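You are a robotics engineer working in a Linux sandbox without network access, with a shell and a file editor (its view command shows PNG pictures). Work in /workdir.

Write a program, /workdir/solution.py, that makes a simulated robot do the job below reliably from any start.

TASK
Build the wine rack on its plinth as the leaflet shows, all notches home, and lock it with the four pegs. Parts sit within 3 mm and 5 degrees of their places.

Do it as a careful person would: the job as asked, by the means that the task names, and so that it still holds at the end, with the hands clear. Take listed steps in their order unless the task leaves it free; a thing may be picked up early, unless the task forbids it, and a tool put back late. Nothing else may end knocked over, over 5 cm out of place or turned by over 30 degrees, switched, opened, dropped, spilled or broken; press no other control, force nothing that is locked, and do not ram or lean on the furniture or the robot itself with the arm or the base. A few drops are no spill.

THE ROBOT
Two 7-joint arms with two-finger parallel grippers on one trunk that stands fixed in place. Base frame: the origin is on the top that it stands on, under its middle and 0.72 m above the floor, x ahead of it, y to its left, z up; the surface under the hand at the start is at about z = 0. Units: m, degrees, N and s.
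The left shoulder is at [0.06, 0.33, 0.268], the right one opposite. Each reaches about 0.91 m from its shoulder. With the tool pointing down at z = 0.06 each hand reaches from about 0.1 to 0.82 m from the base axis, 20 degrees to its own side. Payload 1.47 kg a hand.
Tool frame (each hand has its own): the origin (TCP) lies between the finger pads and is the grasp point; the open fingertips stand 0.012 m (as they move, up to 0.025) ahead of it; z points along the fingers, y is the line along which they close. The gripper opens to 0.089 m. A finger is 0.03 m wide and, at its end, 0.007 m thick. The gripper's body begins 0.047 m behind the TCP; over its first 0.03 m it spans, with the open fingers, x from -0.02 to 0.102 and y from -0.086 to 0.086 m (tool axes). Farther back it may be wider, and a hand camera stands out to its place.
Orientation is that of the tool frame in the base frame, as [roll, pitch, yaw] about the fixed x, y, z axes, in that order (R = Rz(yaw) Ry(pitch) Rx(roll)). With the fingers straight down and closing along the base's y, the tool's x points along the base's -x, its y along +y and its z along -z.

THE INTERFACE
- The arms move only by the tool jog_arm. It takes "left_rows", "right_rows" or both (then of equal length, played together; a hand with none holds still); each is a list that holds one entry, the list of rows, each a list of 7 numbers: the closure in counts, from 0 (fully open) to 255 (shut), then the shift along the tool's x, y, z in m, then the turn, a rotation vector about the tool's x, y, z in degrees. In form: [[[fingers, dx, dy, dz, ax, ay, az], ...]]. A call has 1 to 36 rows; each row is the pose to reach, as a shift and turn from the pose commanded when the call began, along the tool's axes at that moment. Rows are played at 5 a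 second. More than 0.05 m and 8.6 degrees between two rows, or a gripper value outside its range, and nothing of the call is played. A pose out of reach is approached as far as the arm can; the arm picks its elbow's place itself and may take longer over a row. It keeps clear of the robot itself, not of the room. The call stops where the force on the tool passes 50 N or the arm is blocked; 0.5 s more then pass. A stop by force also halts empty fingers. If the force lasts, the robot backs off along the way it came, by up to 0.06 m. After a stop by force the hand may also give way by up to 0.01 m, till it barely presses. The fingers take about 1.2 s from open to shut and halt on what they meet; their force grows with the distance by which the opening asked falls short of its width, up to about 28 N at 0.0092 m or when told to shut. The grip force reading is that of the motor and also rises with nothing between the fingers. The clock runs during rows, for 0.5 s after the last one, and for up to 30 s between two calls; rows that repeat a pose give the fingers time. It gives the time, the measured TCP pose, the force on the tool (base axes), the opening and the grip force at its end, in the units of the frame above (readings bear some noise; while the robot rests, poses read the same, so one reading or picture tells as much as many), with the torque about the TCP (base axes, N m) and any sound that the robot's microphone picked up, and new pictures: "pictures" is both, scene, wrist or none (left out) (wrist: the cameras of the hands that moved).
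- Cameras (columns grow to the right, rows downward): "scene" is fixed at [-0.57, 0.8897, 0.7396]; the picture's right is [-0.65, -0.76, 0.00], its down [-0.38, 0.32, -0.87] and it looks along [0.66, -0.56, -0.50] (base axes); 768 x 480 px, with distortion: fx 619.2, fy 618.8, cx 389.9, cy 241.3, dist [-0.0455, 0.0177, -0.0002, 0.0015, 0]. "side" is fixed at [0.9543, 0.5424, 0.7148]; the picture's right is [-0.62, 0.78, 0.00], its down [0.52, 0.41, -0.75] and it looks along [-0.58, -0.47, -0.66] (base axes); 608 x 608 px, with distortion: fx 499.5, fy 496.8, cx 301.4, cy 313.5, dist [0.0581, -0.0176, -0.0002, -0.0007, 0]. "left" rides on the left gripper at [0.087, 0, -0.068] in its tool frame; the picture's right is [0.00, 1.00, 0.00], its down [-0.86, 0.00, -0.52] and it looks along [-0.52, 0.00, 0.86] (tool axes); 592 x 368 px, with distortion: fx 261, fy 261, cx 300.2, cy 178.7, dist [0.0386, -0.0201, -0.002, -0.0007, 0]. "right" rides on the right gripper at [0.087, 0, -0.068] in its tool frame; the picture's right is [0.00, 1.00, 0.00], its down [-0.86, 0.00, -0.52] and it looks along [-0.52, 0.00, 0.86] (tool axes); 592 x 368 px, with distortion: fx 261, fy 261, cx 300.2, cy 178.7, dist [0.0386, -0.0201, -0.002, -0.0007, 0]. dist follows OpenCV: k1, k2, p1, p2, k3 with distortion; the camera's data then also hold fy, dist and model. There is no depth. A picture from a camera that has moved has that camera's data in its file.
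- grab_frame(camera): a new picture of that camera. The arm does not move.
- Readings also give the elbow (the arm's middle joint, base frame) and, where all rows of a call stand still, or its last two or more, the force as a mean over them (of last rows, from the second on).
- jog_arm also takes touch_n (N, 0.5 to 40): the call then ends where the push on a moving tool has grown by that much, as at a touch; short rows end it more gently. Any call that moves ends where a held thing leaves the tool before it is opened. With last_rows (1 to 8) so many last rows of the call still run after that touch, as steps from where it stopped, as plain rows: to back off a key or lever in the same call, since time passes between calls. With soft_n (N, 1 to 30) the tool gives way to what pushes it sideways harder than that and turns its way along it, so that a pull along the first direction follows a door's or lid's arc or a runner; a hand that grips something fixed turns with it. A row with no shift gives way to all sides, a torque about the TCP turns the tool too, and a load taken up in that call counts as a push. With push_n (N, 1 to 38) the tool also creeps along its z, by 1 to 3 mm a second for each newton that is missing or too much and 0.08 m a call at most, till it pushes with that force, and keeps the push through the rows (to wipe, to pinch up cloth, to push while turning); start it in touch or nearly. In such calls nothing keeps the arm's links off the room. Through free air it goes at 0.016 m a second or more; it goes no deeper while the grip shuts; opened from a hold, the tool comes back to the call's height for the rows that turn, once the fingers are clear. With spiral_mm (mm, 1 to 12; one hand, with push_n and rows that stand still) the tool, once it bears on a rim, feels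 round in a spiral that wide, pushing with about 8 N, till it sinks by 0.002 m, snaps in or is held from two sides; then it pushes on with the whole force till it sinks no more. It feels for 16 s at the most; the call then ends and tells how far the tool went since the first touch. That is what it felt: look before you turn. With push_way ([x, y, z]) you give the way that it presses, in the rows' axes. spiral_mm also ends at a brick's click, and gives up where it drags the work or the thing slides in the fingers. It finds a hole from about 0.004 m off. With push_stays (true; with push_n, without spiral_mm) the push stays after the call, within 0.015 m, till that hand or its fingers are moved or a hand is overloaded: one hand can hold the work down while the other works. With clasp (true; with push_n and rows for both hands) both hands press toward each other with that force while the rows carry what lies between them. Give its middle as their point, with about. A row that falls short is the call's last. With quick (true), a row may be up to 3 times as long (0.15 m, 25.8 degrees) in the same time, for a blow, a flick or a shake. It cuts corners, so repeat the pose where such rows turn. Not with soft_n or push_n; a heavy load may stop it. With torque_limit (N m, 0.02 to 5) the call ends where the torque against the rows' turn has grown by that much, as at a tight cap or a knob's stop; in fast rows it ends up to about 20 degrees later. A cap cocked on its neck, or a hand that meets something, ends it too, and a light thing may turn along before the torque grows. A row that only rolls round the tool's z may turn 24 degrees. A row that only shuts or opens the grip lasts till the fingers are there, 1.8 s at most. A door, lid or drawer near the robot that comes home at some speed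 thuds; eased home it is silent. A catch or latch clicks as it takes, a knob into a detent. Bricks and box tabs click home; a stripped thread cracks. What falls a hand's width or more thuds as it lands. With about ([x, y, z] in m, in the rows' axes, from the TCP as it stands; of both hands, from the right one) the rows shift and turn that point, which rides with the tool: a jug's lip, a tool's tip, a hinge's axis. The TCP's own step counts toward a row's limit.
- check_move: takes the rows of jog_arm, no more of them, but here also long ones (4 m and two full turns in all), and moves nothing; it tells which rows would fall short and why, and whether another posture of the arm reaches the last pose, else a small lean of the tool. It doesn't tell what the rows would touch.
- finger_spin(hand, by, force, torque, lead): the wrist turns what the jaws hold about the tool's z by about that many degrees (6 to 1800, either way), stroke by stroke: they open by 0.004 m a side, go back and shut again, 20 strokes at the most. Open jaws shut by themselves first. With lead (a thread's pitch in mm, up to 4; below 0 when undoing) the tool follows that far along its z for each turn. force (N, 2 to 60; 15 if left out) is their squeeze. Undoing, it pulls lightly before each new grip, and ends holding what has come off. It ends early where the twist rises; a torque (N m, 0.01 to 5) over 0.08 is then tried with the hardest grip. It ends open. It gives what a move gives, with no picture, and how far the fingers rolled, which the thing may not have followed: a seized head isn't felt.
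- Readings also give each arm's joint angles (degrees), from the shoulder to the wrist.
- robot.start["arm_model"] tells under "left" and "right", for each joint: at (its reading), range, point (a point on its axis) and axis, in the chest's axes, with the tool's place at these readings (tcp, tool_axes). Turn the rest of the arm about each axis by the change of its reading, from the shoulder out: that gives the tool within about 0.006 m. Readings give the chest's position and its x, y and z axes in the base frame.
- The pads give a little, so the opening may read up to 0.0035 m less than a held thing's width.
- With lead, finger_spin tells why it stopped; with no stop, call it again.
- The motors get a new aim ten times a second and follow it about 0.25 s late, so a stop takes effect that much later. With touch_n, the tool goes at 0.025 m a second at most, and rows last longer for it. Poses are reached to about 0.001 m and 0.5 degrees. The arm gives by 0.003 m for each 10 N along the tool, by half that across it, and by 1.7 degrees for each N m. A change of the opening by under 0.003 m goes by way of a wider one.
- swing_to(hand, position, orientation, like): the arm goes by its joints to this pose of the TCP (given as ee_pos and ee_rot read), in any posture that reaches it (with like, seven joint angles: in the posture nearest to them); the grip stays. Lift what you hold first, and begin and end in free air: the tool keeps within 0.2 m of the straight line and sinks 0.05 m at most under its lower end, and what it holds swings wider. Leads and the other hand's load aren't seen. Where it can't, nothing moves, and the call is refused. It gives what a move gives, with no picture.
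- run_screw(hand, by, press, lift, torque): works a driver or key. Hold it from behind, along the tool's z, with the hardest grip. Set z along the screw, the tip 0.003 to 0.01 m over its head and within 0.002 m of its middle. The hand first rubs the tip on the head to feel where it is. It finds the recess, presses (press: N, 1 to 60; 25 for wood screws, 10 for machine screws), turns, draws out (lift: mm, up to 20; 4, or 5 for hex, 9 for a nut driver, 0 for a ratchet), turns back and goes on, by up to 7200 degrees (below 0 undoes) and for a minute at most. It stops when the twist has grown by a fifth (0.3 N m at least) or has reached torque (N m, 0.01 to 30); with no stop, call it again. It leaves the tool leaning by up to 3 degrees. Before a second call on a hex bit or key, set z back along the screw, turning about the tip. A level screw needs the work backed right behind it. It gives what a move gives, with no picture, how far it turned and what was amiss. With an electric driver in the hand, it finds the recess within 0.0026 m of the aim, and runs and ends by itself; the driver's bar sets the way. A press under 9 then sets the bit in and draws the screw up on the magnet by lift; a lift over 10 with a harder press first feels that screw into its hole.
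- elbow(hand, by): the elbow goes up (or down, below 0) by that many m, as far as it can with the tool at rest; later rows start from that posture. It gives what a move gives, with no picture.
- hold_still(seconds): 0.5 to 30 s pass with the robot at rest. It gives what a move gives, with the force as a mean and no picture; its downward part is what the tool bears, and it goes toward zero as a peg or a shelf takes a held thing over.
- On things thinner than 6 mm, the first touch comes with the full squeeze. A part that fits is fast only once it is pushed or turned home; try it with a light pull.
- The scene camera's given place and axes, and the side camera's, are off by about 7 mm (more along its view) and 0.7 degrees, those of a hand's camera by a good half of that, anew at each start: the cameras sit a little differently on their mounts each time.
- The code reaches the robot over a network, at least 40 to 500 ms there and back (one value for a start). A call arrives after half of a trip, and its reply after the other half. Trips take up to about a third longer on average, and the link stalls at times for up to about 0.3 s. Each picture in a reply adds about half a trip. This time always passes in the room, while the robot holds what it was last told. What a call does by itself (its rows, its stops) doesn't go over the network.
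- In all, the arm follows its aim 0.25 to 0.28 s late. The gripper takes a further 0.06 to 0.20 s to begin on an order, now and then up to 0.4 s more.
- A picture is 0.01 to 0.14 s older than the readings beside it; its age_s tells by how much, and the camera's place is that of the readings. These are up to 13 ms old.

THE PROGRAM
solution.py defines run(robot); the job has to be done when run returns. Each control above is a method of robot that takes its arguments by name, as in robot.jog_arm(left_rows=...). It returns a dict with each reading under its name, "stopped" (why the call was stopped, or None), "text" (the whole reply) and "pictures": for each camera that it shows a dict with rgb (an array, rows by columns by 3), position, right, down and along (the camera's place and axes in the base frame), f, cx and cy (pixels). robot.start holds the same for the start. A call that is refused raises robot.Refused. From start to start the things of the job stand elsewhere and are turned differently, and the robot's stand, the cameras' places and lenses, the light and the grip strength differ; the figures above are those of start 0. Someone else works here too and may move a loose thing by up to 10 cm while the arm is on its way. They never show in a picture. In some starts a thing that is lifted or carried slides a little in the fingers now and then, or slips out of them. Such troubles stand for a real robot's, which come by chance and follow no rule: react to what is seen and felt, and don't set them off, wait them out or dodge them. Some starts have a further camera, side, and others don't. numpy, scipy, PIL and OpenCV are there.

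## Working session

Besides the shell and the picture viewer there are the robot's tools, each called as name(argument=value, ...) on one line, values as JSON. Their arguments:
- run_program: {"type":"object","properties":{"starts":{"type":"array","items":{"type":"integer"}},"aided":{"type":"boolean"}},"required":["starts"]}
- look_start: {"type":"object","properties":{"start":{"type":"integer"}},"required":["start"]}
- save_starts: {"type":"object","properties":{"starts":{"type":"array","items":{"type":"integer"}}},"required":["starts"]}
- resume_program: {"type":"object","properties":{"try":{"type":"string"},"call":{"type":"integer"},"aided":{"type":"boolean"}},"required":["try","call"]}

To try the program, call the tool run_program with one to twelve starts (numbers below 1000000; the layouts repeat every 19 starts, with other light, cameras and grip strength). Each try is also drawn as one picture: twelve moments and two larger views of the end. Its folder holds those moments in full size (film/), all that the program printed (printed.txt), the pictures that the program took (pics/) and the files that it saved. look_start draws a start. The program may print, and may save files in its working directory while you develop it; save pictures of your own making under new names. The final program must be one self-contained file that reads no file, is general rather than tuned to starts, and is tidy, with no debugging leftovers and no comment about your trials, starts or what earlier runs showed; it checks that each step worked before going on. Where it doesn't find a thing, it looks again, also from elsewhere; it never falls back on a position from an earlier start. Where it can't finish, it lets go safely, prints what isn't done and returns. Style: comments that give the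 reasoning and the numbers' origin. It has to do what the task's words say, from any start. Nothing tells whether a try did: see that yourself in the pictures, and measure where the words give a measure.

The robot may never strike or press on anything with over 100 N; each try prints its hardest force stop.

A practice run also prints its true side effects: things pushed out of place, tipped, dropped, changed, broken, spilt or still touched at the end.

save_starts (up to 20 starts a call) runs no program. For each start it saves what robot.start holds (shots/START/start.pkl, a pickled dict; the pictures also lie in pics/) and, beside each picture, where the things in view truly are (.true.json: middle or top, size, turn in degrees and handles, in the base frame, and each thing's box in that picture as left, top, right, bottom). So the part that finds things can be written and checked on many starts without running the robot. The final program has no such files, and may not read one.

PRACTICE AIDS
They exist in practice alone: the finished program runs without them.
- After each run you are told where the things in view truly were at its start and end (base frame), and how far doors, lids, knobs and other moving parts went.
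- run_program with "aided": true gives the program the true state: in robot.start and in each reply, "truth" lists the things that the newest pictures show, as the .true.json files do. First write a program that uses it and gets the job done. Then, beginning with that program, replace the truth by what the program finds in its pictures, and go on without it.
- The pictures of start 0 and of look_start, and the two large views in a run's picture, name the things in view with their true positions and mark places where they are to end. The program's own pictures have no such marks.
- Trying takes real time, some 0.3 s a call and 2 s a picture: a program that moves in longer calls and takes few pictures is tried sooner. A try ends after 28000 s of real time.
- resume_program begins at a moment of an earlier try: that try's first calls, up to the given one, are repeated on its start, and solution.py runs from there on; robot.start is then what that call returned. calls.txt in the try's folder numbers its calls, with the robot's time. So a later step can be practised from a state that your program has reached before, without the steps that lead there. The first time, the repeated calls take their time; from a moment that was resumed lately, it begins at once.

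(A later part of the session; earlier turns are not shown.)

```bash
cd /workdir && cat src/80_work.py src/85_build.py src/90_run.py
```

```text
# ---------------------------------------------------------------- taking and putting

IN_PADS = play(4, 0.3, 4, 0.4, 3, 0.4)  # in the tool's axes: a thing may slide and turn between the pads, no more
BY_LUG = play(2, 1, 4, 4, 2, 2)  # a part that is held by a lug droops by some degrees, as the pads give
SHIFTED = play(1, 1, 0.4, 0.1, 0.1, 0.3)  # the plinth, which is loose
HOME = 0.002  # a part counts as home within this; on a notch's edge it stands 10 mm higher


class Worker(Planner):
    """Takes things and puts them down or into the rack, checking each step."""

    def __init__(self, robot):
        super().__init__(robot)
        self.built = {}  # number of a place: the body in it

    def sagged(self, hand):
        """Poses to which a part in a hand may have slid down or swung between the pads."""
        if not self.held[hand] or self.held[hand][0].shape is PEG:
            return []
        body, pads = self.held[hand][0], self.tool(hand) @ shift(z=0.015)
        down, across = unit(-pads[2, :3] * (1, 0, 1)), self.held[hand][1][:3, 1]
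        return [pads @ shift(*(down * way)) @ turn(across, angle) @ inverse(pads) @ body.pose
                for angle in (0, 5, -5, 11, -11, 18, -18) for way in (0, 0.007, 0.014, 0.021, 0.028)][1:]

    def grasp(self, hand, body, grip, weights):
        """Comes in on a thing in stages, looking at it before each, and shuts the fingers on it."""
        self.views, giver = [], other(hand)
        for distances, options in (((0.05,), {"pace": 0.015}), ((0.018, 0), {"pace": 0.005, "touch_n": 5})):
            self.look(hand)
            if self.measure(body, self.views, weights, 9, self.sagged(giver)) is False:
                raise Trouble("the %s is not where it was" % body)
            if self.held[giver]:
                self.held[giver] = body, inverse(self.tool(giver)) @ body.pose
            at = body.pose @ grip.before
            stopped = self.creep(hand, at, -at[:3, 2], distances, **options)
        self.note("  down", stopped, inverse(at) @ self.tool(hand), self.force(hand))
        if apart(at, self.tool(hand))[0] > 0.003:
            if "force" in (stopped or ""):  # the other hand, or this one the other way round, would fare no better
                self.shunned += [(h, q) for h in HANDS for a in (0, 180) for q in self.arms[h].postures(at @ turn(Z, a))]
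            raise Trouble("the fingers did not get to the %s: %s" % (body, stopped))
        self.step(hand, gap=0, rest=1)
        miss = untwist(inverse(at) @ self.tool(hand))
        self.note("  shut", self.gap(hand), self.last[hand + "_grip_force"], twist(miss), self.force(hand))
        if abs(self.gap(hand) - grip.width) > 0.005:
            self.step(hand, gap=grip.gap, rest=1)
            raise Trouble("the fingers did not shut on the %s" % body)
        # The pads bring the thing into their middle plane; within that plane it stays where it was.
        self.held[hand], self.views = (body, inverse(grip.after @ twist(miss * (1, 0, 1, 0, 1, 0)))), []

    def ready(self, hand, gap):
        """Gives an empty hand an opening, where there is room for that."""
        self.withdraw(hand)
        if abs(self.gap(hand) - gap) > 0.002:
            self.step(hand, gap=gap)

    def take(self, pick):
        hand, body, grip = pick[:3]
        self.note("take", hand, body, grip.cost, grip.before, grip.gap, body.pose)
        self.ready(hand, grip.gap)
        self.go(hand, pick.approach[0], then=[*pick.approach, *pick.lift])
        try:
            self.grasp(hand, body, grip, resting(body))
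        except Trouble:
            self.shunned.append((hand, pick.approach[-1]))
            if "out of reach" not in self.last["text"]:  # else the hand has only stopped short
                self.lose(body)
            raise
        self.lift(pick)

    def hand_over(self, hand, out, grip, approach):
        """Holds a part out, has the other hand take it, and backs off."""
        body, taker = self.held[hand][0], other(hand)
        self.note("hand over", hand, out[0], approach[0], grip.after)
        self.ready(taker, grip.gap)
        self.go(hand, out[0], then=out)
        self.go(taker, approach[0], yields=False)
        try:
            self.grasp(taker, body, grip, play(4, 4, 4, 4, 3, 3))
        except Trouble:
            self.shunned.append((taker, approach[0]))
            self.line(taker, self.arms[taker].forward(approach[0])[0], pace=0.015)
            raise
        self.held[hand] = None
        self.step(hand, gap=self.gap(hand) + 0.008, rest=1)
        self.note("  given", self.force(hand), self.force(taker), self.torque(taker))
        self.step(hand, shift(z=-0.09), pace=0.015)

    def lift(self, pick):
        """Lifts by feel. No part weighs over 2 N, so more pull or a strong torque means that it is caught on something.

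        It is then put back, to be pulled off from right over the catch. A notch that sits on a holder's lug takes 14 N."""
        hand, body, start = pick.hand, pick.body, self.tool(pick.hand)
        freeing = self.caught.pop(body, None) is not None
        for rise in (0.012 * unit(pick.rise), pick.rise):
            stopped = self.line(hand, shift(*rise) @ start, pace=0.005, touch_n=22 if freeing else 7)
            tipping = self.torque(hand) @ body.pose[:3, 1]
            self.note("  lift", stopped, self.gap(hand), self.force(hand), tipping)
            if not freeing and abs(tipping) > 0.35 or stopped not in (None, "out of reach"):
                break
        else:
            return
        self.line(hand, start, pace=0.005, touch_n=25)
        self.release(hand, pick.grip.gap)
        self.lose(body)
        self.caught[body] = apply(body.pose, np.sign(tipping) * body.shape.high[0] * X)
        raise Trouble("the %s is caught on something" % body)

    def align(self, hand, place, slot, watched):
        """Measures the held thing and its seat in the same pictures, so that the cameras' errors drop out."""
        body, in_hand = self.held[hand]
        views = [self.look(other(hand))] if watched else []
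        views.append(self.look(hand))
        if self.measure(self.plinth, views, SHIFTED) is False:
            self.lose(self.plinth)
            raise Trouble("the rack is not where it was")
        if watched or body.shape is not PEG:  # a peg's own hand sees too little of it
            weights, guesses = about(BY_LUG if by_lug(body.shape, in_hand) else IN_PADS, in_hand), self.sagged(hand)
            self.measure(body, views[:1], weights, 12, guesses)
            if not self.measure(body, views, weights, 5) and body.shape is not PEG:  # the fingers may hide most of a peg
                if not self.measure(body, views, weights, 9, guesses):
                    raise Trouble("the %s is not seen in the hand" % body.shape.name)
            self.held[hand] = body, inverse(views[-1].tool) @ body.pose
            self.note("  in hand", in_hand, self.held[hand][1])
        return self.seat(place, slot, views)

    def seat(self, place, slot, views):
        """Where a thing has to go: the plinth's groove, the notches of the two parts under it, or a bar's hole."""
        seat = self.plinth.pose @ slot
        offsets = []
        for number in [p.number for p in PLACES if p.layer == place.layer - 1]:
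            part = self.built[number]
            planned = part.pose
            span = RAIL_SPAN if part.shape is RAIL else SIDE_SPAN
            notch = min(((s * span, 0, part.shape.high[2]) for s in (-1, 1)), key=lambda n: np.linalg.norm(apply(planned, n) - seat[:3, 3]))
            if place.shape is not PEG or np.linalg.norm(apply(planned, notch) - seat[:3, 3]) < 0.03:
                self.measure(part, views, SEATED, 4)
                offsets.append([apply(inverse(seat) @ where, notch) for where in (planned, part.pose)])
                part.pose = planned
        if not offsets:
            return seat
        planned, found = np.moveaxis(offsets, 1, 0)
        yaw = math.degrees(np.ptp(planned[:, 0]) and np.diff(found[:, 1])[0] / np.diff(planned[:, 0])[0])
        return seat @ flat(*(found - planned).mean(0), yaw)

    def release(self, hand, gap, leave=True):
        body, in_hand = self.held[hand]
        body.pose, self.held[hand], self.views = self.tool(hand) @ in_hand, None, []
        self.step(hand, gap=gap, rest=1)
        if leave:
            self.step(hand, shift(z=-0.06), pace=0.015)

    def height(self, hand, seat):
        return (self.tool(hand) @ self.held[hand][1])[2, 3] - seat[2, 3]

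    def log(self, tag, hand, seat, *more):
        self.note("  " + tag, inverse(seat) @ self.tool(hand) @ self.held[hand][1], self.force(hand), self.torque(hand), *more)

    def sink(self, hand, seat):
        """Lowers what the hand holds till it bears on something. Returns whether it is then home."""
        way = self.tool(hand)[:3, :3].T @ Z * -(self.height(hand, seat) + 0.005)
        stopped = self.step(hand, pose(way), pace=0.002, touch_n=7)
        self.log("sink", hand, seat, bool(stopped))
        return self.height(hand, seat) < HOME

    def wiggle(self, hand, seat, radius):
        """Pushes down lightly and moves the thing about in a small loop, till the notches' lead-ins take it."""
        to_tool = inverse(self.tool(hand))
        centre = shift(z=self.height(hand, seat)) @ seat @ inverse(self.held[hand][1])
        loop = [shift(radius * cosd(a), radius * sind(a)) for a in range(0, 361, 45)] + [np.eye(4)] * 3
        stopped = self.jog(hand, [untwist(to_tool @ move @ centre) for move in loop], push_n=4, push_way=(-to_tool[:3, 2]).tolist())
        self.log("wiggle", hand, seat, stopped)

    def insert(self, hand, place, seat):
        """Lowers what the hand holds onto its seat and feels about there. Returns whether it went home.

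        A peg's tip finds its hole from 1.5 mm off. Dragged over the bar it would stick and swing the peg between
        the pads, so it is lifted from try to try, first to the two sides toward which it can swing."""
        at, over = seat @ inverse(self.held[hand][1]), place.entry - place.release
        self.creep(hand, at, Z, over + np.array([0.014, 0.007, 0.002]), pace=0.006)
        self.log("creep", hand, seat)
        for attempt, angle in enumerate((90, 270, 30, 210, 150, 330)[:6 if place.shape is PEG else 2]):
            if self.sink(hand, seat):
                return True
            if place.shape is PEG and self.height(hand, seat) > over - 0.003:
                aside = apply(turn(Z, angle), 0.0022 * unit(at[:3, 1] * (1, 1, 0)))
                self.creep(hand, shift(*aside) @ at, Z, over + np.array([0.005, 0.002]), pace=0.006)
            else:
                self.wiggle(hand, seat, 0.0018 if attempt else 0.001)
        return self.sink(hand, seat)

    def watching(self, hand, place, put):
        """Up to four postures from which the other hand can watch a put: a part's two ends, or a peg's shaft."""
        body, in_hand = self.held[hand]
        end = 0 if body.shape is PEG else body.shape.high[0] - 0.02
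        points = apply(put.target, [(x, 0, place.entry + 0.02 if end else -0.01) for x in (-end, end)])
        return itertools.islice(self.lookouts(hand, points, (put.target @ inverse(in_hand))[:3, 1], put.postures), 4)

    def stand_by(self, hand, place, put):
        """Takes the other hand to where it watches a put. Returns whether it got there."""
        for q in self.watching(hand, place, put):
            with contextlib.suppress(Trouble):
                self.go(other(hand), q, yields=False)
                return True
        return False

    def fit_in(self, hand, place, put):
        body = self.held[hand][0]
        slot = inverse(self.plinth.pose) @ put.target
        self.note("fit", hand, place.shape.name, slot, put.postures[0])
        self.go(hand, put.postures[0], then=put.postures)
        watched = self.stand_by(hand, place, put)
        self.note("  watched", watched, self.joints(other(hand)))
        with self.attempt(hand, put.postures[0]):
            for _ in range(3):
                seat = self.align(hand, place, slot, watched)
                if self.insert(hand, place, seat):
                    break
                self.slide(hand, (place.entry - place.release + HOVER - self.height(hand, seat)) * Z, pace=0.008)
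            else:
                raise Trouble("the %s does not go in" % body.shape.name)
        self.release(hand, put.gap, leave=body.shape is not PEG)
        body.base, body.on_base = self.plinth, shift(z=-place.release) @ slot
        self.built[place.number] = body
        if body.shape is not PEG or not self.press(hand, body):
            views = [self.look(h) for h in HANDS if watched or h == hand]
            self.measure(self.plinth, views, SHIFTED)
            self.check(place.number, views)

    def press(self, hand, peg):
        """Pushes a peg home with the lower edge of the shut fingers, 3 mm past the middle of its head.

        They aim 6 mm too deep, which gives 5 to 10 N. Returns whether the head stopped them at the right height."""
        tool = self.tool(hand)
        edge = np.array([-math.copysign(PAD, tool[2, 0]), 0, tip_ahead(0)])
        over = apply(peg.pose, PEG_HEAD * Z) + 0.003 * tool[:3, 2] * (1, 1, 0)
        at = pose(over - tool[:3, :3] @ edge, tool[:3, :3])
        clear = at[2, 3] - tool[2, 3] + 0.022  # over the head, should it have stayed where it was let go
        self.slide(hand, clear * Z, pace=0.01)
        self.line(hand, shift(z=0.022) @ at, gap=0, pace=0.002, rest=2)
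        self.line(hand, shift(z=-0.006) @ at, pace=0.002, touch_n=10)
        self.note("  press", inverse(at) @ self.tool(hand), (self.tool(hand) - at)[2, 3], self.force(hand))
        home = abs(self.tool(hand)[2, 3] - at[2, 3]) < HOME + 0.0005
        self.slide(hand, 0.02 * Z, pace=0.01)
        self.step(hand, shift(z=-0.05), gap=0.03, pace=0.015)
        return home

    def check(self, number, views):
        """Makes sure that a built part is home at both ends. If it isn't, it counts as loose again."""
        body = self.built[number]
        planned = body.pose
        seen = self.measure(body, views, play(2, 2, 8, 2, 3, 1), 12)
        ends = apply(inverse(planned) @ body.pose, np.outer((-1, 1), body.shape.high * X))
        if seen and abs(ends[:, 2]).max() < HOME + 0.0005:
            body.pose = planned
            return
        body.base, body.pose = None, body.pose
        del self.built[number]
        if not seen:
            self.lose(body)
        raise Trouble("the %s is not home" % body)

    def set_down(self, hand, where, put):
        """Lowers what the hand holds to rest at `where`, by feel, and looks at how it came to rest."""
        body = self.held[hand][0]
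        self.note("set down", hand, body.shape.name, put.target)
        self.go(hand, put.postures[0], then=put.postures)
        at = put.target @ inverse(self.held[hand][1])
        stopped = self.creep(hand, at, Z, (0.02, -0.002), pace=0.004, touch_n=3)
        self.log("down", hand, put.target, stopped)
        self.release(hand, put.gap)
        body.pose = where
        if self.measure(body, [self.look(hand)], resting(body), 12) is False:
            self.lose(body)
            raise Trouble("the %s is not where it was put" % body)


# ---------------------------------------------------------------- the job

class Builder(Worker):
    """Works through the leaflet one step at a time, each chosen from how things stand."""

    def __init__(self, robot):
        super().__init__(robot)
        self.peg_spots = []  # where a peg can still be taken when the rack stands

    def open_places(self):
        """The empty places of the lowest layer that has any."""
        empty = [place for place in PLACES if place.number not in self.built]
        return [place for place in empty if place.layer == empty[0].layer]

    def loose(self, shape):
        return [body for body in self.lying_about() if body.shape is shape and body.base is None]

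    def targets(self, places):
        """The poses in which a part may be let go at some places, and from how high it comes."""
        turns = range(0, 360, 30) if places[0].shape is PEG else (0, 180)
        poses = [shift(z=p.release) @ self.plinth.pose @ p.slot @ turn(Z, a) for p in places for a in turns]
        return poses, places[0].entry - places[0].release + HOVER

    @contextlib.contextmanager
    def finished(self):
        """Plans in the room as it will be when only the pegs are left."""
        bodies = self.bodies
        self.bodies = [b for b in bodies if b.shape not in LAYERS]
        self.bodies += [Body(p.shape, self.plinth.pose @ p.slot, self.plinth) for p in PLACES if p.shape is not PEG]
        try:
            yield
        finally:
            self.bodies = bodies

    def test_of_spots(self, shape):
        """A test of whether a thing that waits at some pose can be brought from there to its place."""
        places = [p for p in PLACES if p.shape is shape and p.number not in self.built]
        targets = self.targets([p for p in places if p.layer == places[0].layer])
        room = self.finished if shape is PEG else contextlib.nullcontext
        body, grips, tried = Body(shape, stance(shape)), [], set()
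        with room():
            for grip, hand in itertools.product(grips_for(body), HANDS):
                key = hand, grip.after.round(4).tobytes()
                if firm(shape, grip.after) and key not in tried and len(grips) < 10:
                    if all(h != hand or apart(g.after, grip.after)[1] > 5 for h, g in grips):
                        tried.add(key)
                        grips += [(hand, grip)] * bool(self.best_put(hand, (body, inverse(grip.after)), *targets))

        def useful(where):
            body.pose = where
            with room():
                return any(self.plan_pick(hand, body, grip) for hand, grip in grips)
        return useful

    def plan_relay(self, bodies):
        """A pick with which one of the things can be put where it is easier to get, or None."""
        for body in bodies:
            picks = []
            for hand, _, grip in self.picks([body]):
                fit_for = body.shape is not PEG or from_above(PEG, grip.after)
                if fit_for and all(p.hand != hand or apart(p.grip.before, grip.before)[1] > 25 for p in picks):
                    picks += filter(None, [self.plan_pick(hand, body, grip)])
                    if len(picks) > 4:
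                        break
            holds = [(pick.hand, inverse(pick.grip.after)) for pick in picks]
            upright = [hold for hold in holds if from_above(body.shape, inverse(hold[1]))]
            upright.sort(key=lambda hold: round(laid(body.shape, stance(body.shape), hold[1])[2, 3] / 0.004))
            wait = upright and self.plan_wait(body, upright, self.test_of_spots(body.shape))
            for pick, (hand, in_hand) in zip(picks, holds):
                if in_hand is wait[1] if wait else body.shape is not PEG and self.plan_handover(hand, (body, in_hand)):
                    return pick
        return None

    def walled_in(self):
        """The pegs that the finished rack would keep the hands from."""
        pegs = []
        with self.finished():
            for peg in self.loose(PEG):
                if not any(apart(peg.pose, spot)[0] < 0.003 for spot in self.peg_spots):
                    if any(self.plan_pick(*option) for option in self.picks([peg]) if firm(PEG, option[2].after)):
                        self.peg_spots.append(peg.pose)
                    else:
                        pegs.append(peg)
        return pegs

    def deliver(self, hand):
        """Builds in what a hand holds or, if that can't be done now or with this grip, puts it down."""
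        (body, in_hand), places = self.held[hand], self.open_places()
        if body.shape is places[0].shape and firm(body.shape, inverse(in_hand)):
            puts = itertools.islice(self.puts(hand, self.held[hand], *self.targets(places)), 10)
            options = [(min(places, key=lambda p: apart(self.plinth.pose @ p.slot, put.target)[0]), put) for put in puts]
            watched = (option for option in options if any(True for _ in self.watching(hand, *option)))
            if options:
                return self.fit_in(hand, *next(watched, options[0]))
        upright = [(hand, in_hand)] * int(from_above(body.shape, inverse(in_hand)))
        wait = upright and self.plan_wait(body, upright, self.test_of_spots(body.shape))
        handover = not wait and body.shape is not PEG and self.plan_handover(hand, self.held[hand])
        if handover:
            return self.hand_over(hand, *handover)
        wait = wait or self.plan_wait(body, [(hand, in_hand)], lambda where: True)
        if wait is None:
            self.shunned = []
            raise Trouble("no place to put the %s down" % body.shape.name)
        return self.set_down(hand, *wait[2:])

    def in_the_way(self):
        """The loose things that have tumbled, and so may bear on others, or that lie on the plinth or the rack."""
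        local = {body: apply(inverse(self.plinth.pose) @ body.pose, body.shape.balls[:, :3])
                 for shape in dict.fromkeys((*LAYERS, PEG)) for body in self.loose(shape)}
        return [body for body, points in local.items() if tumbled(body) or (abs(points[:, :2]) < PLINTH.high[:2]).all(1).any()]

    def advance(self):
        """Does the next thing that needs doing."""
        if self.lost:
            return self.search()
        for hand in HANDS:
            if self.held[hand]:
                return self.deliver(hand)
        places = self.open_places()
        due, in_the_way = self.loose(places[0].shape), self.in_the_way()
        pick = self.plan_move([body for body in due if body in in_the_way], *self.targets(places))
        pick = pick or self.plan_relay(in_the_way) or places[0].shape is not PEG and self.plan_relay(self.walled_in())
        pick = pick or self.plan_move(due, *self.targets(places)) or self.plan_relay(due)
        if not pick:
            self.shunned = []
            raise Trouble("no way to bring a %s to its place" % places[0].shape.name)
        return self.take(pick)

    def build(self):
        """Goes on till all is built, or till one part has met with 10 setbacks or taken 30 steps."""
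        most = steps = setbacks = 0
        while len(self.built) < len(PLACES):
            try:
                self.advance()
            except Trouble as trouble:
                setbacks += 1
                if setbacks >= 10:
                    raise
                print("Setback:", trouble)
            steps += 1
            if len(self.built) > most:
                most, steps, setbacks, self.shunned = len(self.built), 0, 0, []
            if steps >= 30:
                raise Trouble("no headway")

    def let_go(self, hand):
        """Puts down what a hand holds: on a free place if there is a way to one, else where it is, by feel."""
        wait = self.plan_wait(self.held[hand][0], [(hand, self.held[hand][1])], lambda where: True)
        if wait:
            with contextlib.suppress(Trouble):
                self.set_down(hand, *wait[2:])
        if self.held[hand]:
            self.slide(hand, -self.tool(hand)[2, 3] * Z, pace=0.012, touch_n=4)
            self.release(hand, self.gap(hand) + 0.01)

    def finish(self):
        """Leaves both hands empty and well clear of the rack, and tells what isn't done."""
        self.shunned = []
        for hand in HANDS:
            with contextlib.suppress(Trouble):
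                if self.held[hand]:
                    self.let_go(hand)
                if self.built:
                    self.retire(hand, np.c_[apply(self.plinth.pose, [(x, 0, 0.17) for x in (-0.08, 0.08)]), (0.2, 0.2)])
        missing = collections.Counter(place.shape.name for place in PLACES if place.number not in self.built)
        if missing:
            print("Not built in:", ", ".join("%d x %s" % (count, name) for name, count in missing.items()))
        else:
            print("The rack is built and pegged.")


def run(robot):
    builder = Builder(robot)
    try:
        builder.survey()
        builder.build()
    except Trouble as trouble:
        print("Stopped:", trouble)
    finally:
        builder.finish()
```

```bash
cd /workdir && cat src/70_plan.py
```

```text
# ---------------------------------------------------------------- how to take a thing and where to put it

# `before` and `after` are the tool's pose in the thing's frame before and after the fingers have shut: a thing that
# is gripped askew turns into line with the pads. `gap` is the opening to come with, `width` that on the thing.
Grip = collections.namedtuple("Grip", "cost before after gap width")
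Pick = collections.namedtuple("Pick", "hand body grip approach back lift rise")
Put = collections.namedtuple("Put", "target postures gap")

PAD = 0.015  # half a finger's width
# How high over a part's lower side the fingertips stay: over the table, and for a runner over its 7 mm groove.
TIP_HEIGHT = {RAIL: 0.005, RUNNER: 0.010, BAR: 0.007, PANEL: 0.073}


def top_at(shape, x):
    return shape.boxes[abs(shape.boxes[:, 0].mean(1) - x) <= np.ptp(shape.boxes[:, 0], axis=1) / 2, 2, 1].max()


@functools.lru_cache(None)
def board_grips(shape, raised):
    """Grips from above on a standing part, the best first.

    Pitch, along the part, lengthens the reach for nothing. Roll does so too, but tips the part toward the hand,
    for which there is little room between the lugs of a holder (`raised`)."""
    places = {0: 0, 0.0445: 1.5, 0.0891: 3, 0.125: 7} if shape is RAIL else {0: 0, 0.016: 0.7, 0.032: 2, 0.048: 6}
    rolls = (0,) if shape is PANEL else (0, 6, 12) if raised else (0, 10, 18, 26, 34)
    grips = []
    for x, roll, pitch, flip, gap in itertools.product(
            {s * x for x in places for s in (-1, 1)}, {s * r for r in rolls for s in (-1, 1)},
            (0, 12, 24, 36, 48, -12, -24, -36), (0, 180), (0.030, 0.023, 0.019)):
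        top, opening = top_at(shape, x), gap + 0.02 * abs(sind(roll))
        tips = max(TIP_HEIGHT[shape], top - 0.033, 0.003 + (opening / 2 + 0.007) * abs(sind(roll))) + PAD * abs(sind(pitch))
        if top - tips < 0.011:
            continue
        pivot = flat(x, 0, (top + tips) / 2, flip)
        hold = shift(z=(tips - top) / 2) @ DOWN @ turn(Y, pitch) @ shift(z=-tip_ahead(THICK))
        cost = places[abs(x)] + (abs(pitch) / 18) ** 1.5 + (pitch < 0) + abs(roll) / 3 + ((0.030 - gap) / 0.006) ** 2
        grips.append(Grip(cost + 0.15 / (top - tips) * 0.2, pivot @ turn(X, roll) @ hold, pivot @ hold, opening, THICK))
    return sorted(grips, key=lambda grip: grip.cost)


@functools.lru_cache(None)
def odd_grips(shape):
    """Grips for when the usual ones find no room: on a part that leans or lies, or beside the partition."""
    half, height, grips = shape.high[0], shape.high[2], []
    lug = half - (RAIL_SPAN if shape is RAIL else SIDE_SPAN) - NOTCH_WIDTH / 2

    def add(cost, point, inward, closing, width, spare, depth, pitches, aside=0.0, rolls=(0,)):
        """The fingers come `inward` at a point of the surface, till their lowest corner is at `depth`."""
        frame = pose(point, np.c_[np.cross(closing, inward), closing, inward]) @ shift(z=depth / 2)
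        for pitch, roll, flip in itertools.product(pitches, rolls, (0, 180)):
            hold = shift(aside, 0, depth / 2 - PAD * abs(sind(pitch))) @ turn(Y, pitch) @ flat(0, 0, -tip_ahead(width), flip)
            grips.append(Grip(cost + abs(pitch) / 12 + abs(roll) / 4 + 0.05 / depth, frame @ turn(X, roll) @ hold, frame @ hold,
                              width + spare + 0.014 * abs(sind(roll)), width))

    for end, face in itertools.product((-1, 1), repeat=2):
        edge, inward = height * (face > 0), -face * Z
        for x in end * np.array((0, 0.0445, 0.0891, 0.132, 0.164) if shape is RAIL else (0, 0.022, 0.044, 0.078))[int(end < 0):]:
            top, lever = top_at(shape, x), 60 * abs(x)
            for depth, spare in itertools.product((0.026, 0.016, 0.009), (0.014, 0.006)):  # across the thickness
                add(12 + lever + 0.03 / spare, (x, 0, top * (face > 0)), inward, Y, THICK, spare, depth, (0, 20, -20, 40, -40))
            if shape is not PANEL and abs(x) < half - 0.035:  # across the height; a pad's edges meet a scallop 3 mm up
                top += 0.003 * (top < height)
                for spare in (0.016, 0.008):
                    add(18 + abs(lever - 3) + 0.03 / spare, (x, face * THICK / 2, top / 2), -face * Y, Z, top, spare, 0.011,
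                        (0, 15, -15, 30, -30), rolls=(0, 15, -15))
        for depth in (0.026, 0.012):  # across the thickness, from an end
            add(24, (end * half, 0, height / 2 + face * max(height / 2 - 0.02, 0)), -end * X, Y, THICK, 0.01, depth, (0, 30, -30))
        if shape.distance(np.array([end * (half - lug - 0.005), 0, edge]) + 0.005 * inward) > 0:
            # A finger goes into a notch, and the two pinch the lug between that and the part's end.
            x = end * (half - lug / 2)
            for aside, pitch in itertools.product((0, 0.011, -0.011), (0, 15, -15, 30, -30)):
                add(26 + 200 * abs(aside), (x, 0, edge), inward, X, lug, 0.0055, 0.0088 + 0.006 * abs(sind(pitch)), [pitch], aside)
            for side, pitch in itertools.product((-1, 1), (0, 18, -10)):
                add(28, (x, side * THICK / 2, edge), -side * Y, face * side * -X, lug, 0.0055, 0.0105, [pitch],
                    0.0062 + 0.01 * max(sind(pitch), 0))
    return grips


def peg_grips(peg):
    """Grips across a peg's head, the best first.

    The lowest corner of the pads goes up to 6.5 mm below the head's middle, which is 8.5 mm over the table, and the
    head into the middle of the pads' width at that height. For the sake of reach or room the pads may close askew,
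    on the head's two rims. That is firm enough to carry the peg to a better place."""
    axis, head = peg.pose[:3, 2], apply(peg.pose, 0.006 * Z)
    lying, heading, to_peg = axis[2] < 0.6, math.degrees(math.atan2(axis[1], axis[0])), inverse(peg.pose)
    grips = []
    for yaw, roll in itertools.product(range(0, 360, 12), (0, 7, -7, 13, -13) if lying else (0, 12, -12, 24, -24)):
        frame = flat(*head, heading + yaw) @ turn(X, roll) @ DOWN
        skew = abs(math.degrees(math.asin(frame[:3, 1] @ axis)))
        if skew > (50 if lying else 6):
            continue
        for pitch, gap in itertools.product((0, 12, 24, 36, 48, -12, -24), (0.034, 0.027)):
            deepest = min(0.0065, 0.007 - lying * (gap / 2 + 0.007) * abs(sind(roll)))
            for depth in (deepest, deepest - 0.0025):
                if depth > 0.002:
                    inward = min(depth / math.tan(2 * math.radians(max(abs(pitch), 1))), PAD)
                    side = np.sign(pitch)
                    tool = frame @ shift(-side * inward, 0, depth) @ turn(Y, pitch) @ shift(side * PAD, 0, -tip_ahead(0.018))
                    cost = (abs(pitch) / 15) ** 1.5 + abs(roll) / 7 + (skew > 6) * (9 + skew / 6) + 2 * (gap < 0.03)
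                    grips.append(Grip(cost + 0.02 / depth - 3, to_peg @ tool, to_peg @ tool, gap, 2 * PEG_RADIUS))
    return sorted(grips, key=lambda grip: grip.cost)


def grips_for(body):
    if body.shape is PEG:
        return peg_grips(body)
    grips = board_grips(body.shape, body.pose[2, 3] > 0.0045)
    if body.shape is RUNNER or tumbled(body):
        grips = [grip for grip in grips + odd_grips(body.shape) if body.pose[2, :3] @ grip.before[:3, 2] < -0.3]
    return sorted(grips, key=lambda grip: grip.cost)


def by_lug(shape, in_hand):
    """Whether the fingers close along a part rather than across it."""
    return shape is not PEG and abs(in_hand[1, 0]) > 0.7


def firm(shape, hold):
    """Whether a hold (the tool's pose in the thing's frame) will do for building in, and not just for carrying."""
    if shape is PEG:
        return abs(hold[2, 1]) < sind(8)
    # From farther out, the arm's half degree moves a rail's far notch by over 2 mm. A lug bears only the lightest part.
    return from_above(shape, hold) and abs(hold[0, 3]) < 0.11 and (shape is RUNNER or abs(hold[1, 1]) > 0.7)


def from_above(shape, hold):
    """Whether the hand is over a thing when that is put down as it should rest."""
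    return (laid(shape, stance(shape), inverse(hold)) @ hold)[2, 2] < -0.55


def tumbled(body):
    """Whether a part does something other than stand on the table or in a holder."""
    return body.shape in LAYERS and (body.pose[2, 2] < cosd(6) or body.pose[2, 3] > 0.014)


# `slot` is a part's pose in the plinth's frame. It first meets its seat `entry` above that and is let go at `release`.
Place = collections.namedtuple("Place", "number layer shape slot entry release")


def rack_places():
    """All places in the leaflet's order. Each joint takes up the depth of two notches."""
    places, z = [], GROOVE_FLOOR
    for layer, shape in enumerate(LAYERS):
        slots = [flat(0, s * SIDE_SPAN, z, 0) if shape is RAIL else flat(s * RAIL_SPAN, 0, z, 90) for s in (-1, 1)]
        places += [(layer, shape, slot, 2 * NOTCH_DEPTH if layer else PLINTH_TOP - z, 0.0) for slot in slots]
        z += shape.high[2] - 2 * NOTCH_DEPTH
    # A peg is let go 16 mm short of home, when it is through the bar and the pads are still clear of that.
    places += [(len(LAYERS), PEG, slot @ shift(s * SIDE_SPAN, 0, BAR.high[2]), PEG_SHAFT, 0.016) for slot in slots for s in (-1, 1)]
    return [Place(number, *place) for number, place in enumerate(places)]


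PLACES = rack_places()
PEG_TURNS = np.array([turn(Z, angle) for angle in range(0, 360, 3)])
HOVER = 0.028  # over the first touch: the room kept on the way, and a little more


def stance(shape):
    """How a thing rests on the table: a part stands, a peg lies on the rim of its head and on its tip."""
    return shift(z=0.0089) @ turn(Y, 82.5) if shape is PEG else np.eye(4)


class Planner(Watcher):
    """Finds grips and postures for taking a thing and putting it somewhere."""

    def __init__(self, robot):
        super().__init__(robot)
        self.caught = {}  # parts that held on when lifted, and the end by which they did

    def snug(self, hand, tools, gap, near=None, skip=()):
        """Postures for tool poses close to things, or None if the arm doesn't reach or the hand doesn't fit.

        All balls are grown by about a quarter, which leaves 1 mm at the pads and 14 mm at the arm."""
        balls, arm = hand_balls(gap), self.arms[hand]
        wrists = apply_all(tools, -arm.length * Z[None])[:, 0]
        if np.linalg.norm(wrists - arm.shoulder, axis=1).max() > 0.72:  # 0.645 of arm and 0.076 of the wrist's crank
            return None
        centres, radii = apply_all(tools, balls[:, :3]), balls[:, 3] * 1.27
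        if self.gaps(centres, radii, skip).min() < 0 or between_balls(centres, radii, self.barred).min() < 0:
            return None
        for first in sorted(arm.postures(tools[0]), key=lambda q: abs(q[4]) if near is None else abs(q - near).sum())[:2]:
            postures = self.line_postures(hand, tools, first)
            if postures is None or any(h == hand and abs(postures - q).max(1).min() < 12 for h, q in self.shunned):
                continue
            if self.clearance(hand, postures, gap, skip=skip, grow=1.27).min() >= 0:
                return postures
        return None

    def plan_pick(self, hand, body, grip):
        """Comes in along the fingers, and lifts till the thing is clear of its neighbours."""
        at, load = body.pose @ grip.before, (body, inverse(grip.after))
        if self.snug(hand, [at], grip.gap) is None:
            return None
        for back in (0.075, 0.11, 0.15):
            approach = self.snug(hand, [at @ shift(z=-d) for d in np.linspace(0, back, round(back / 0.018) + 1)], grip.gap)
            if approach is None:
                return None
            if self.clearance(hand, approach[-1], grip.gap)[0] > 0.02:
                break
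        else:
            return None
        outline = apply(body.pose, body.shape.balls[:, :3])
        tops = [apply(b.pose, box_corners(b.shape.boxes))[..., 2].max() for b in self.bodies
                if b is not body and b.base is None and b.shape in KIT and b.shape is not LEAFLET and b.distance(outline).min() < 0.05]
        height = max([0.02] + tops) + 0.035 - outline[:, 2].min()
        around = [body] + [b for b in self.all(BLOCK) if body.shape is PEG]  # a peg may stand in a hole of the block
        inward = unit((self.arms[hand].shoulder - at[:3, 3]) * (1, 1, 0))
        for rise in (height * Z, height * Z + 0.02 * inward, height * Z - 0.02 * inward, 0.6 * height * Z,
                     0.01 * Z - back * at[:3, 2]):
            tools = [shift(*(rise * share)) @ at for share in np.linspace(0, 1, 6)]
            lift = self.snug(hand, tools[1:], grip.width, approach[0], [body])
            if lift is None:
                continue
            carried = self.gaps(apply_all([t @ load[1] for t in tools[1:]], body.shape.balls[:, :3]), body.shape.balls[:, 3], around)
            if carried.min() > -0.003 and self.clearance(hand, lift[-1], grip.width, load)[0] > 0.015:
                return Pick(hand, body, grip, approach[::-1], back, lift, rise)
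        return None

    def plan_put(self, hand, load, target, above, near=None):
        """Comes straight down from `above`, opens and leaves along the fingers."""
        body, in_hand = load
        at, lug = target @ inverse(in_hand), by_lug(body.shape, in_hand)
        width = 0.018 if lug or body.shape is PEG else THICK
        down = self.snug(hand, [shift(z=z) @ at for z in (0, above / 2, above)], width, near, [body])
        if down is None or self.clearance(hand, down[-1], width, load)[0] < 0.008:
            return None
        for gap in (width + 0.006,) if lug else (width + 0.016, width + 0.008):
            away = self.snug(hand, [at @ shift(z=-d) for d in (0, 0.03, 0.06)], gap, down[0], [body])
            if away is not None:
                return Put(target, np.vstack([down[::-1], away]), gap)
        return None

    def puts(self, hand, load, targets, above):
        """The puts at several places, or turns of one, those with the least contorted arm first."""
        options = [(self.arms[hand].posture(shift(z=above) @ target @ inverse(load[1])), target) for target in targets]
        options = sorted((option for option in options if option[0] is not None), key=lambda option: strain(option[0]))
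        return filter(None, (self.plan_put(hand, load, target, above) for _, target in options))

    def best_put(self, hand, load, targets, above):
        return next(self.puts(hand, load, targets, above), None)

    def picks(self, bodies):
        """All ways to take one of some things, the best grips first. With under 5 mm to spare, a grip costs more."""
        options = []
        for body in bodies:
            grips = grips_for(body)
            balls = np.array([hand_balls(grip.gap) for grip in grips])
            balls, tools = balls[:, balls[0, :, 3] < 0.008], body.pose @ [grip.before for grip in grips]  # the fingers
            centres = balls[..., :3] @ tools[:, :3, :3].transpose(0, 2, 1) + tools[:, None, :3, 3]
            for grip, room in zip(grips, self.gaps(centres, balls[0, :, 3], (body, self.bench))):
                cost = grip.cost + 1500 * max(0.005 - room, 0)
                if body in self.caught:  # pulled from anywhere but over the catch, it would only tilt and jam harder
                    cost += 200 * abs(grip.after[0, 3] - apply(inverse(body.pose), self.caught[body])[0])
                options += [(hand, body, grip._replace(cost=cost)) for hand in HANDS if room > 0]
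        return sorted(options, key=lambda option: option[2].cost)

    def plan_move(self, bodies, targets, above):
        """The easiest pick of one of the things with which one of the targets can be reached, or None."""
        puts, found, worst = {}, [], np.inf
        for hand, body, grip in self.picks([body for body in bodies if body not in self.caught]):
            if grip.cost > worst or len(found) > 7:
                break
            key = hand, grip.after.round(4).tobytes()
            pick = puts.get(key, True) and firm(body.shape, grip.after) and self.plan_pick(hand, body, grip)
            if pick and key not in puts:
                puts[key] = self.best_put(hand, (body, inverse(grip.after)), targets, above)
            if pick and puts[key]:
                found.append((grip.cost + strain(pick.approach[-1]) + strain(puts[key].postures[0]), pick))
                worst = min(worst, found[-1][0] - 0.5)
        return min(found, key=lambda item: item[0])[1] if found else None

    def spots(self, body, near):
        """Free places on the table for a thing to wait, the handiest first. Each is a list of its turns there."""
        grid = apply(self.bench.pose, [(x, y, 0) for x in np.arange(-0.6, 0.61, 0.04) for y in np.arange(-0.32, 0.33, 0.04)])
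        reach = np.array([np.linalg.norm((grid - arm.shoulder)[:, :2], axis=1) for arm in self.arms.values()])
        awkward = np.maximum(abs(reach - 0.46) - 0.14, 0)  # from 0.32 to 0.60 m a hand can take any turn
        merit = awkward.min(0) + 0.3 * awkward.max(0) + 0.05 * np.linalg.norm(grid - near, axis=1)
        from_rack = self.plinth.distance(grid + 0.01 * Z)
        merit += np.maximum(0.16 - from_rack, 0)  # the finished rack is as tall as the hand and wrist are long
        if body.shape is PEG:  # it may roll in a circle 0.13 m wide, and no hand can get it from beside the partition
            merit += np.maximum(abs(apply(inverse(self.bench.pose), grid))[:, :2] - (0.5, 0.2), 0).sum(1) * 2
        balls, taken = body.shape.balls, []
        for point in grid[np.argsort(merit)]:
            if all(np.linalg.norm(point - other_point) > 0.06 for other_point in taken):
                turns = [flat(*point[:2], 0, yaw) @ stance(body.shape) for yaw in range(0, 360, 30)]
                centres = apply_all(turns, balls[:, :3])
                free = self.gaps(centres, balls[:, 3], (body, self.bench)) > 0.03
                free &= between_balls(centres, balls[:, 3], self.barred) > 0.05
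                free &= (abs(apply(inverse(self.bench.pose), centres)[..., :2]) < (0.61, 0.35)).all((1, 2))
                if free.any():
                    taken.append(point)
                    yield [where for where, ok in zip(turns, free) if ok]

    def plan_wait(self, body, holds, useful):
        """One of some holds (hand, pose in it), a pose on the table that passes the test `useful`, and the put there."""
        for turns in itertools.islice(self.spots(body, body.middle), 25):
            tests = 0
            for where in turns:
                for hand, in_hand in holds:
                    put = self.plan_put(hand, (body, in_hand), laid(body.shape, where, in_hand), 0.06)
                    if put and strain(put.postures[0]) < 2.5:
                        if useful(where):
                            return hand, in_hand, where, put
                        tests += 1
                        break
                if tests > 2:
                    break
        return None

    def plan_handover(self, hand, load):
        """Where in the air the other hand can take a part from this one by a usual grip, or None.

        Gives the postures with which this hand then backs off, the other's grip, and its postures on the way in."""
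        body, taker, hold = load[0], other(hand), inverse(load[1])
        giving, taking = hand_balls(0.04), hand_balls(0.03)
        giving, options = np.c_[apply(hold, giving[:, :3]), giving[:, 3]], []
        for grip in board_grips(body.shape, False):
            if grip.gap == 0.03 and firm(body.shape, grip.after):
                centres = apply_all([grip.after @ shift(z=-d) for d in (0, 0.04)], taking[:, :3])
                tips, rest = (between_balls(centres[:, part], taking[part, 3], giving).min() for part in (taking[:, 3] < 0.01, taking[:, 3] >= 0.01))
                if tips > 0.015 and rest > 0.035:
                    options.append((grip.cost - 100 * min(rest, 0.07), grip))
        # Low down and off the rack, so that nothing comes to harm should the part fall.
        points = np.array(list(itertools.product((0.3, 0.38, 0.46, 0.54), (0, 0.1, -0.1, 0.2, -0.2), (0.1, 0.17, 0.25, 0.33, 0.42))))
        points = points[(abs(apply(inverse(self.bench.pose), points)[:, :2]) < (0.55, 0.3)).all(1)]
        merit = points[:, 2] + 0.3 * abs(points[:, 1]) + np.maximum(0.15 - self.plinth.distance(points * (1, 1, 0)), 0)
        for point in points[np.argsort(merit)]:
            for _, grip in sorted(options, key=lambda option: option[0])[:6]:
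                tilts = [turn(X, tilt) for tilt in range(0, 360, 15)]
                tilt = min(tilts, key=lambda t: max((t @ hold)[2, 2], (t @ grip.after)[2, 2]))  # both hands point down
                for yaw in range(0, 360, 30):
                    where = flat(*point, yaw) @ tilt @ shift(*-(hold + grip.after)[:3, 3] / 2)
                    out = self.snug(hand, [where @ hold @ shift(z=-d) for d in (0, 0.045, 0.09)], 0.04, skip=[body])
                    if out is None or strain(out[0]) > 2 or self.clearance(hand, out[0], 0.04, load)[0] < 0.025:
                        continue
                    back = self.snug(taker, [where @ grip.after @ shift(z=-d) for d in (0, 0.045, 0.09)], grip.gap, skip=[body])
                    if back is None or strain(back[0]) > 2 or self.clearance(taker, back, grip.gap, skip=[body]).min() < 0.025:
                        continue
                    (mine, radii, on_arm), (theirs, _, _) = self.balls(hand, out, 0.04), self.balls(taker, back, 0.04)
                    pairs = ((mine, theirs[0]), (theirs, mine[0]))
                    if all(between_balls(a[:, :on_arm], radii[:on_arm], np.c_[b, radii]).min() > 0.05 for a, b in pairs):
                        return out, grip, back[::-1]
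        return None


def laid(shape, where, in_hand):
    """The pose in which a thing is let go to rest at `where`: 2 mm higher, or as much as keeps the pads off the table.

    A peg may be turned about its axis at will, so that turn is taken with which it falls least from an upright hand."""
    if shape is not PEG:
        return shift(z=0.002) @ where
    targets = where @ PEG_TURNS
    tools = targets @ inverse(in_hand)
    lowest = apply_all(tools, box_corners(finger_boxes(0.034)[:2]).reshape(-1, 3))[..., 2].min(1)
    falls = np.maximum(0.003 - lowest, 0.002)
    best = np.argmin(falls + 0.03 * tools[:, 2, 2])
    return shift(z=min(falls[best], 0.015)) @ targets[best]


def strain(q):
    """How awkward a posture is: elbow stretched or folded, forearm rolled, wrist straight, last joint near its end."""
    return max(45 - q[3], q[3] - 150, 0) / 10 + abs(q[4]) / 90 + max(35 - abs(q[5]), 0) / 15 + max(abs(q[6]) - 140, 0) / 20
```

```bash
cd /workdir && cat dev/log.sh; cat dev/x_common.py; cat dev/x_build.py; dev/log.sh 027_start53 70 200 | head -60; cat runs/027_start53/printed.txt | tail -30
```

```text
#!/bin/bash
# log.sh run [from-call] : log without the survey
awk -v n=${2:-0} '{c=$2; sub("#","",c)} /found/ && !on {next} /checkpoint/ {on=1} c+0>=n || /TROUBLE/' /workdir/runs/$1/log.txt | cut -c1-${3:-200}

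import pickle,time,os,traceback
def desc(T):
    e=Rotation.from_matrix(T[:3,:3]).as_euler('xyz',degrees=True); return '(%.1f %.1f %.1f | %.2f %.2f %.2f)'%(*T[:3,3]*1000,*e)
LOG=open('log.txt','w',buffering=1)
def fmt(x):
    if isinstance(x,np.ndarray): return desc(x) if x.shape==(4,4) else np.array2string(x,precision=4,suppress_small=True)
    if isinstance(x,(float,np.floating)): return '%.3f'%x
    if isinstance(x,(tuple,list)): return '['+' '.join(fmt(a) for a in x)+']'
    return str(x)
class Counted:
    def __init__(s,r,n=0):
        s.r=r; s.n=n; s.Refused=r.Refused; s.start=dict(r.start)
    def __getattr__(s,name):
        if name.startswith('__'): raise AttributeError(name)
        f=getattr(s.r,name)
        def call(**kw):
            s.n+=1; return f(**kw)
        return call
def note(self,*w): LOG.write('%6.1f #%d %s\n'%(self.last['clock'],self.robot.n,' '.join(fmt(x) for x in w)))
Watcher.note=note
_trouble=Trouble.__init__
def _tinit(self,*a): LOG.write('       TROUBLE %s\n'%a); _trouble(self,*a)
Trouble.__init__=_tinit
os.makedirs('views',exist_ok=True)
_look=Watcher.look
def look(self,hand):
    v=_look(self,hand); v.n=self.robot.n; v.hand=hand
    d={k:x for k,x in v.__dict__.items() if k not in('camera','smooth','_cells','free')}; d['free']=cv2.imencode('.png',v.free)[1]
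    c=v.camera; d['cam']=(c.error,c.table,c.mount); d['bodies']=[(b.shape.name,b.pose) for b in self.bodies if b.shape.colour]
    d['last']={k:x for k,x in self.last.items() if k not in('pictures','text','arm_model')}
    d['held']={h:x and (self.bodies.index(x[0]),x[1]) for h,x in self.held.items()}
    pickle.dump(d,open('views/%03d.pkl'%v.n,'wb')); return v
Watcher.look=look
SHAPES={s.name:s for s in list(KIT)+[BENCH]}
class _P(pickle.Pickler):
    def __init__(s,f): super().__init__(f); s.objs=[]
    def persistent_id(s,o):
        if isinstance(o,Shape): return ('s',o.name)
        if isinstance(o,Place): return ('p',o.number)
        if isinstance(o,(Body,Camera)):
            if not any(o is x for x in s.objs): s.objs.append(o)
            return (type(o).__name__,[o is x for x in s.objs].index(True))
class _U(pickle.Unpickler):
    def __init__(s,f): super().__init__(f); s.objs={}
    def persistent_load(s,p):
        if p[0]=='s': return SHAPES[p[1]]
        if p[0]=='p': return PLACES[p[1]]
        c=globals()[p[0]]; return s.objs.setdefault(p[1],c.__new__(c))
SKIP=('robot','arms','arm_balls','fixed','barred','views','last')
def checkpoint(w):
    os.makedirs('cp',exist_ok=True)
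    d={k:x for k,x in w.__dict__.items() if k not in SKIP}; d['last']={k:x for k,x in w.last.items() if k not in('pictures','arm_model')}
    with open('cp/%03d.pkl'%w.robot.n,'wb') as f:
        p=_P(f); p.dump(d); i=0
        while i<len(p.objs): p.dump(p.objs[i].__dict__); i+=1
    w.note('== checkpoint',len(w.built),'cpu',round(time.process_time()))
def restore(w,path):
    with open(path,'rb') as f:
        u=_U(f); d=u.load(); i=0
        while i<len(u.objs): x=u.load(); u.objs[i].__dict__.update(x); i+=1
    w.__dict__.update(d); w.views=[]; return w
def begin(robot,resume):
    if resume:
        r=Counted(robot,resume[1]); r.start=dict(pickle.load(open('/workdir/runs/%s/start.pkl'%resume[0],'rb')))
    else: r=Counted(robot)
    pickle.dump({k:x for k,x in r.start.items() if k!='pictures'},open('start.pkl','wb'))
    w=Builder(r)
    if resume: restore(w,'/workdir/runs/%s/cp/%03d.pkl'%tuple(resume))
    else: w.survey()
    return w
RESUME=None
_advance=Builder.advance
def advance(self):
    checkpoint(self); return _advance(self)
Builder.advance=advance
def run(robot):
    w=begin(robot,RESUME)
    try: w.build()
    except Trouble as e: print('GAVE UP',e)
    checkpoint(w); w.finish()
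    print(len(w.built),w.last['clock'],round(time.process_time()))
 130.9 #78 == checkpoint 0 cpu 28
 130.9 #78 take right runner at (0.324, -0.631, 0.016) 1.500 (0.0 0.0 35.1 | 180.00 0.00 0.00) 0.030 (324.1 -631.8 1.1 | -1.65 -0.32 -8.64)
 147.5 #83   measure runner 0.745 72 0.538 (0.2 0.4 -0.2 | 0.08 -0.09 -0.12)
 148.7 #85   measure runner 0.734 141 0.558 (-0.2 -0.1 -0.5 | 0.15 0.02 0.02)
 152.2 #87   down None (1.1 -0.5 -1.2 | 0.32 0.11 -0.04) [ 0.2 -0.5  0.2]
 153.8 #88   shut 0.014 27.900 (1.0 -0.2 -1.2 | 0.32 0.11 -0.04) [-0.1  0.   0.5]
 155.0 #89   lift None 0.014 [ 0.4  0.8 -0.8] -0.003
 157.2 #90   lift None 0.014 [ 0.6 -0.4 -0.7] 0.027
 157.2 #90 == checkpoint 0 cpu 32
 157.2 #90 fit right runner (-148.0 0.0 13.0 | 0.00 0.00 90.00) [ 23.2333 -12.2728   0.     156.7447   0.3621  35.5511 -65.9584]
       TROUBLE the runner at (0.361, -0.201, 0.064) slipped out of the right hand
 167.2 #95   watched True [ 84.8  -7.7   3.4 137.  -54.8  46.  -76.6]
Traceback (most recent call last):
  File "solution.py", line 2568, in run
    try: w.build()
         ~~~~~~~^^
  File "solution.py", line 2454, in build
    self.advance()
    ~~~~~~~~~~~~^^
  File "solution.py", line 2564, in advance
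    checkpoint(self); return _advance(self)
                             ~~~~~~~~^^^^^^
  File "solution.py", line 2438, in advance
    return self.deliver(hand)
           ~~~~~~~~~~~~^^^^^^
  File "solution.py", line 2414, in deliver
    return self.fit_in(hand, *next(watched, options[0]))
           ~~~~~~~~~~~^^^^^^^^^^^^^^^^^^^^^^^^^^^^^^^^^^
  File "solution.py", line 2259, in fit_in
    seat = self.align(hand, place, slot, watched)
  File "solution.py", line 2154, in align
    body, in_hand = self.held[hand]
    ^^^^^^^^^^^^^
TypeError: cannot unpack non-iterable NoneType object
```

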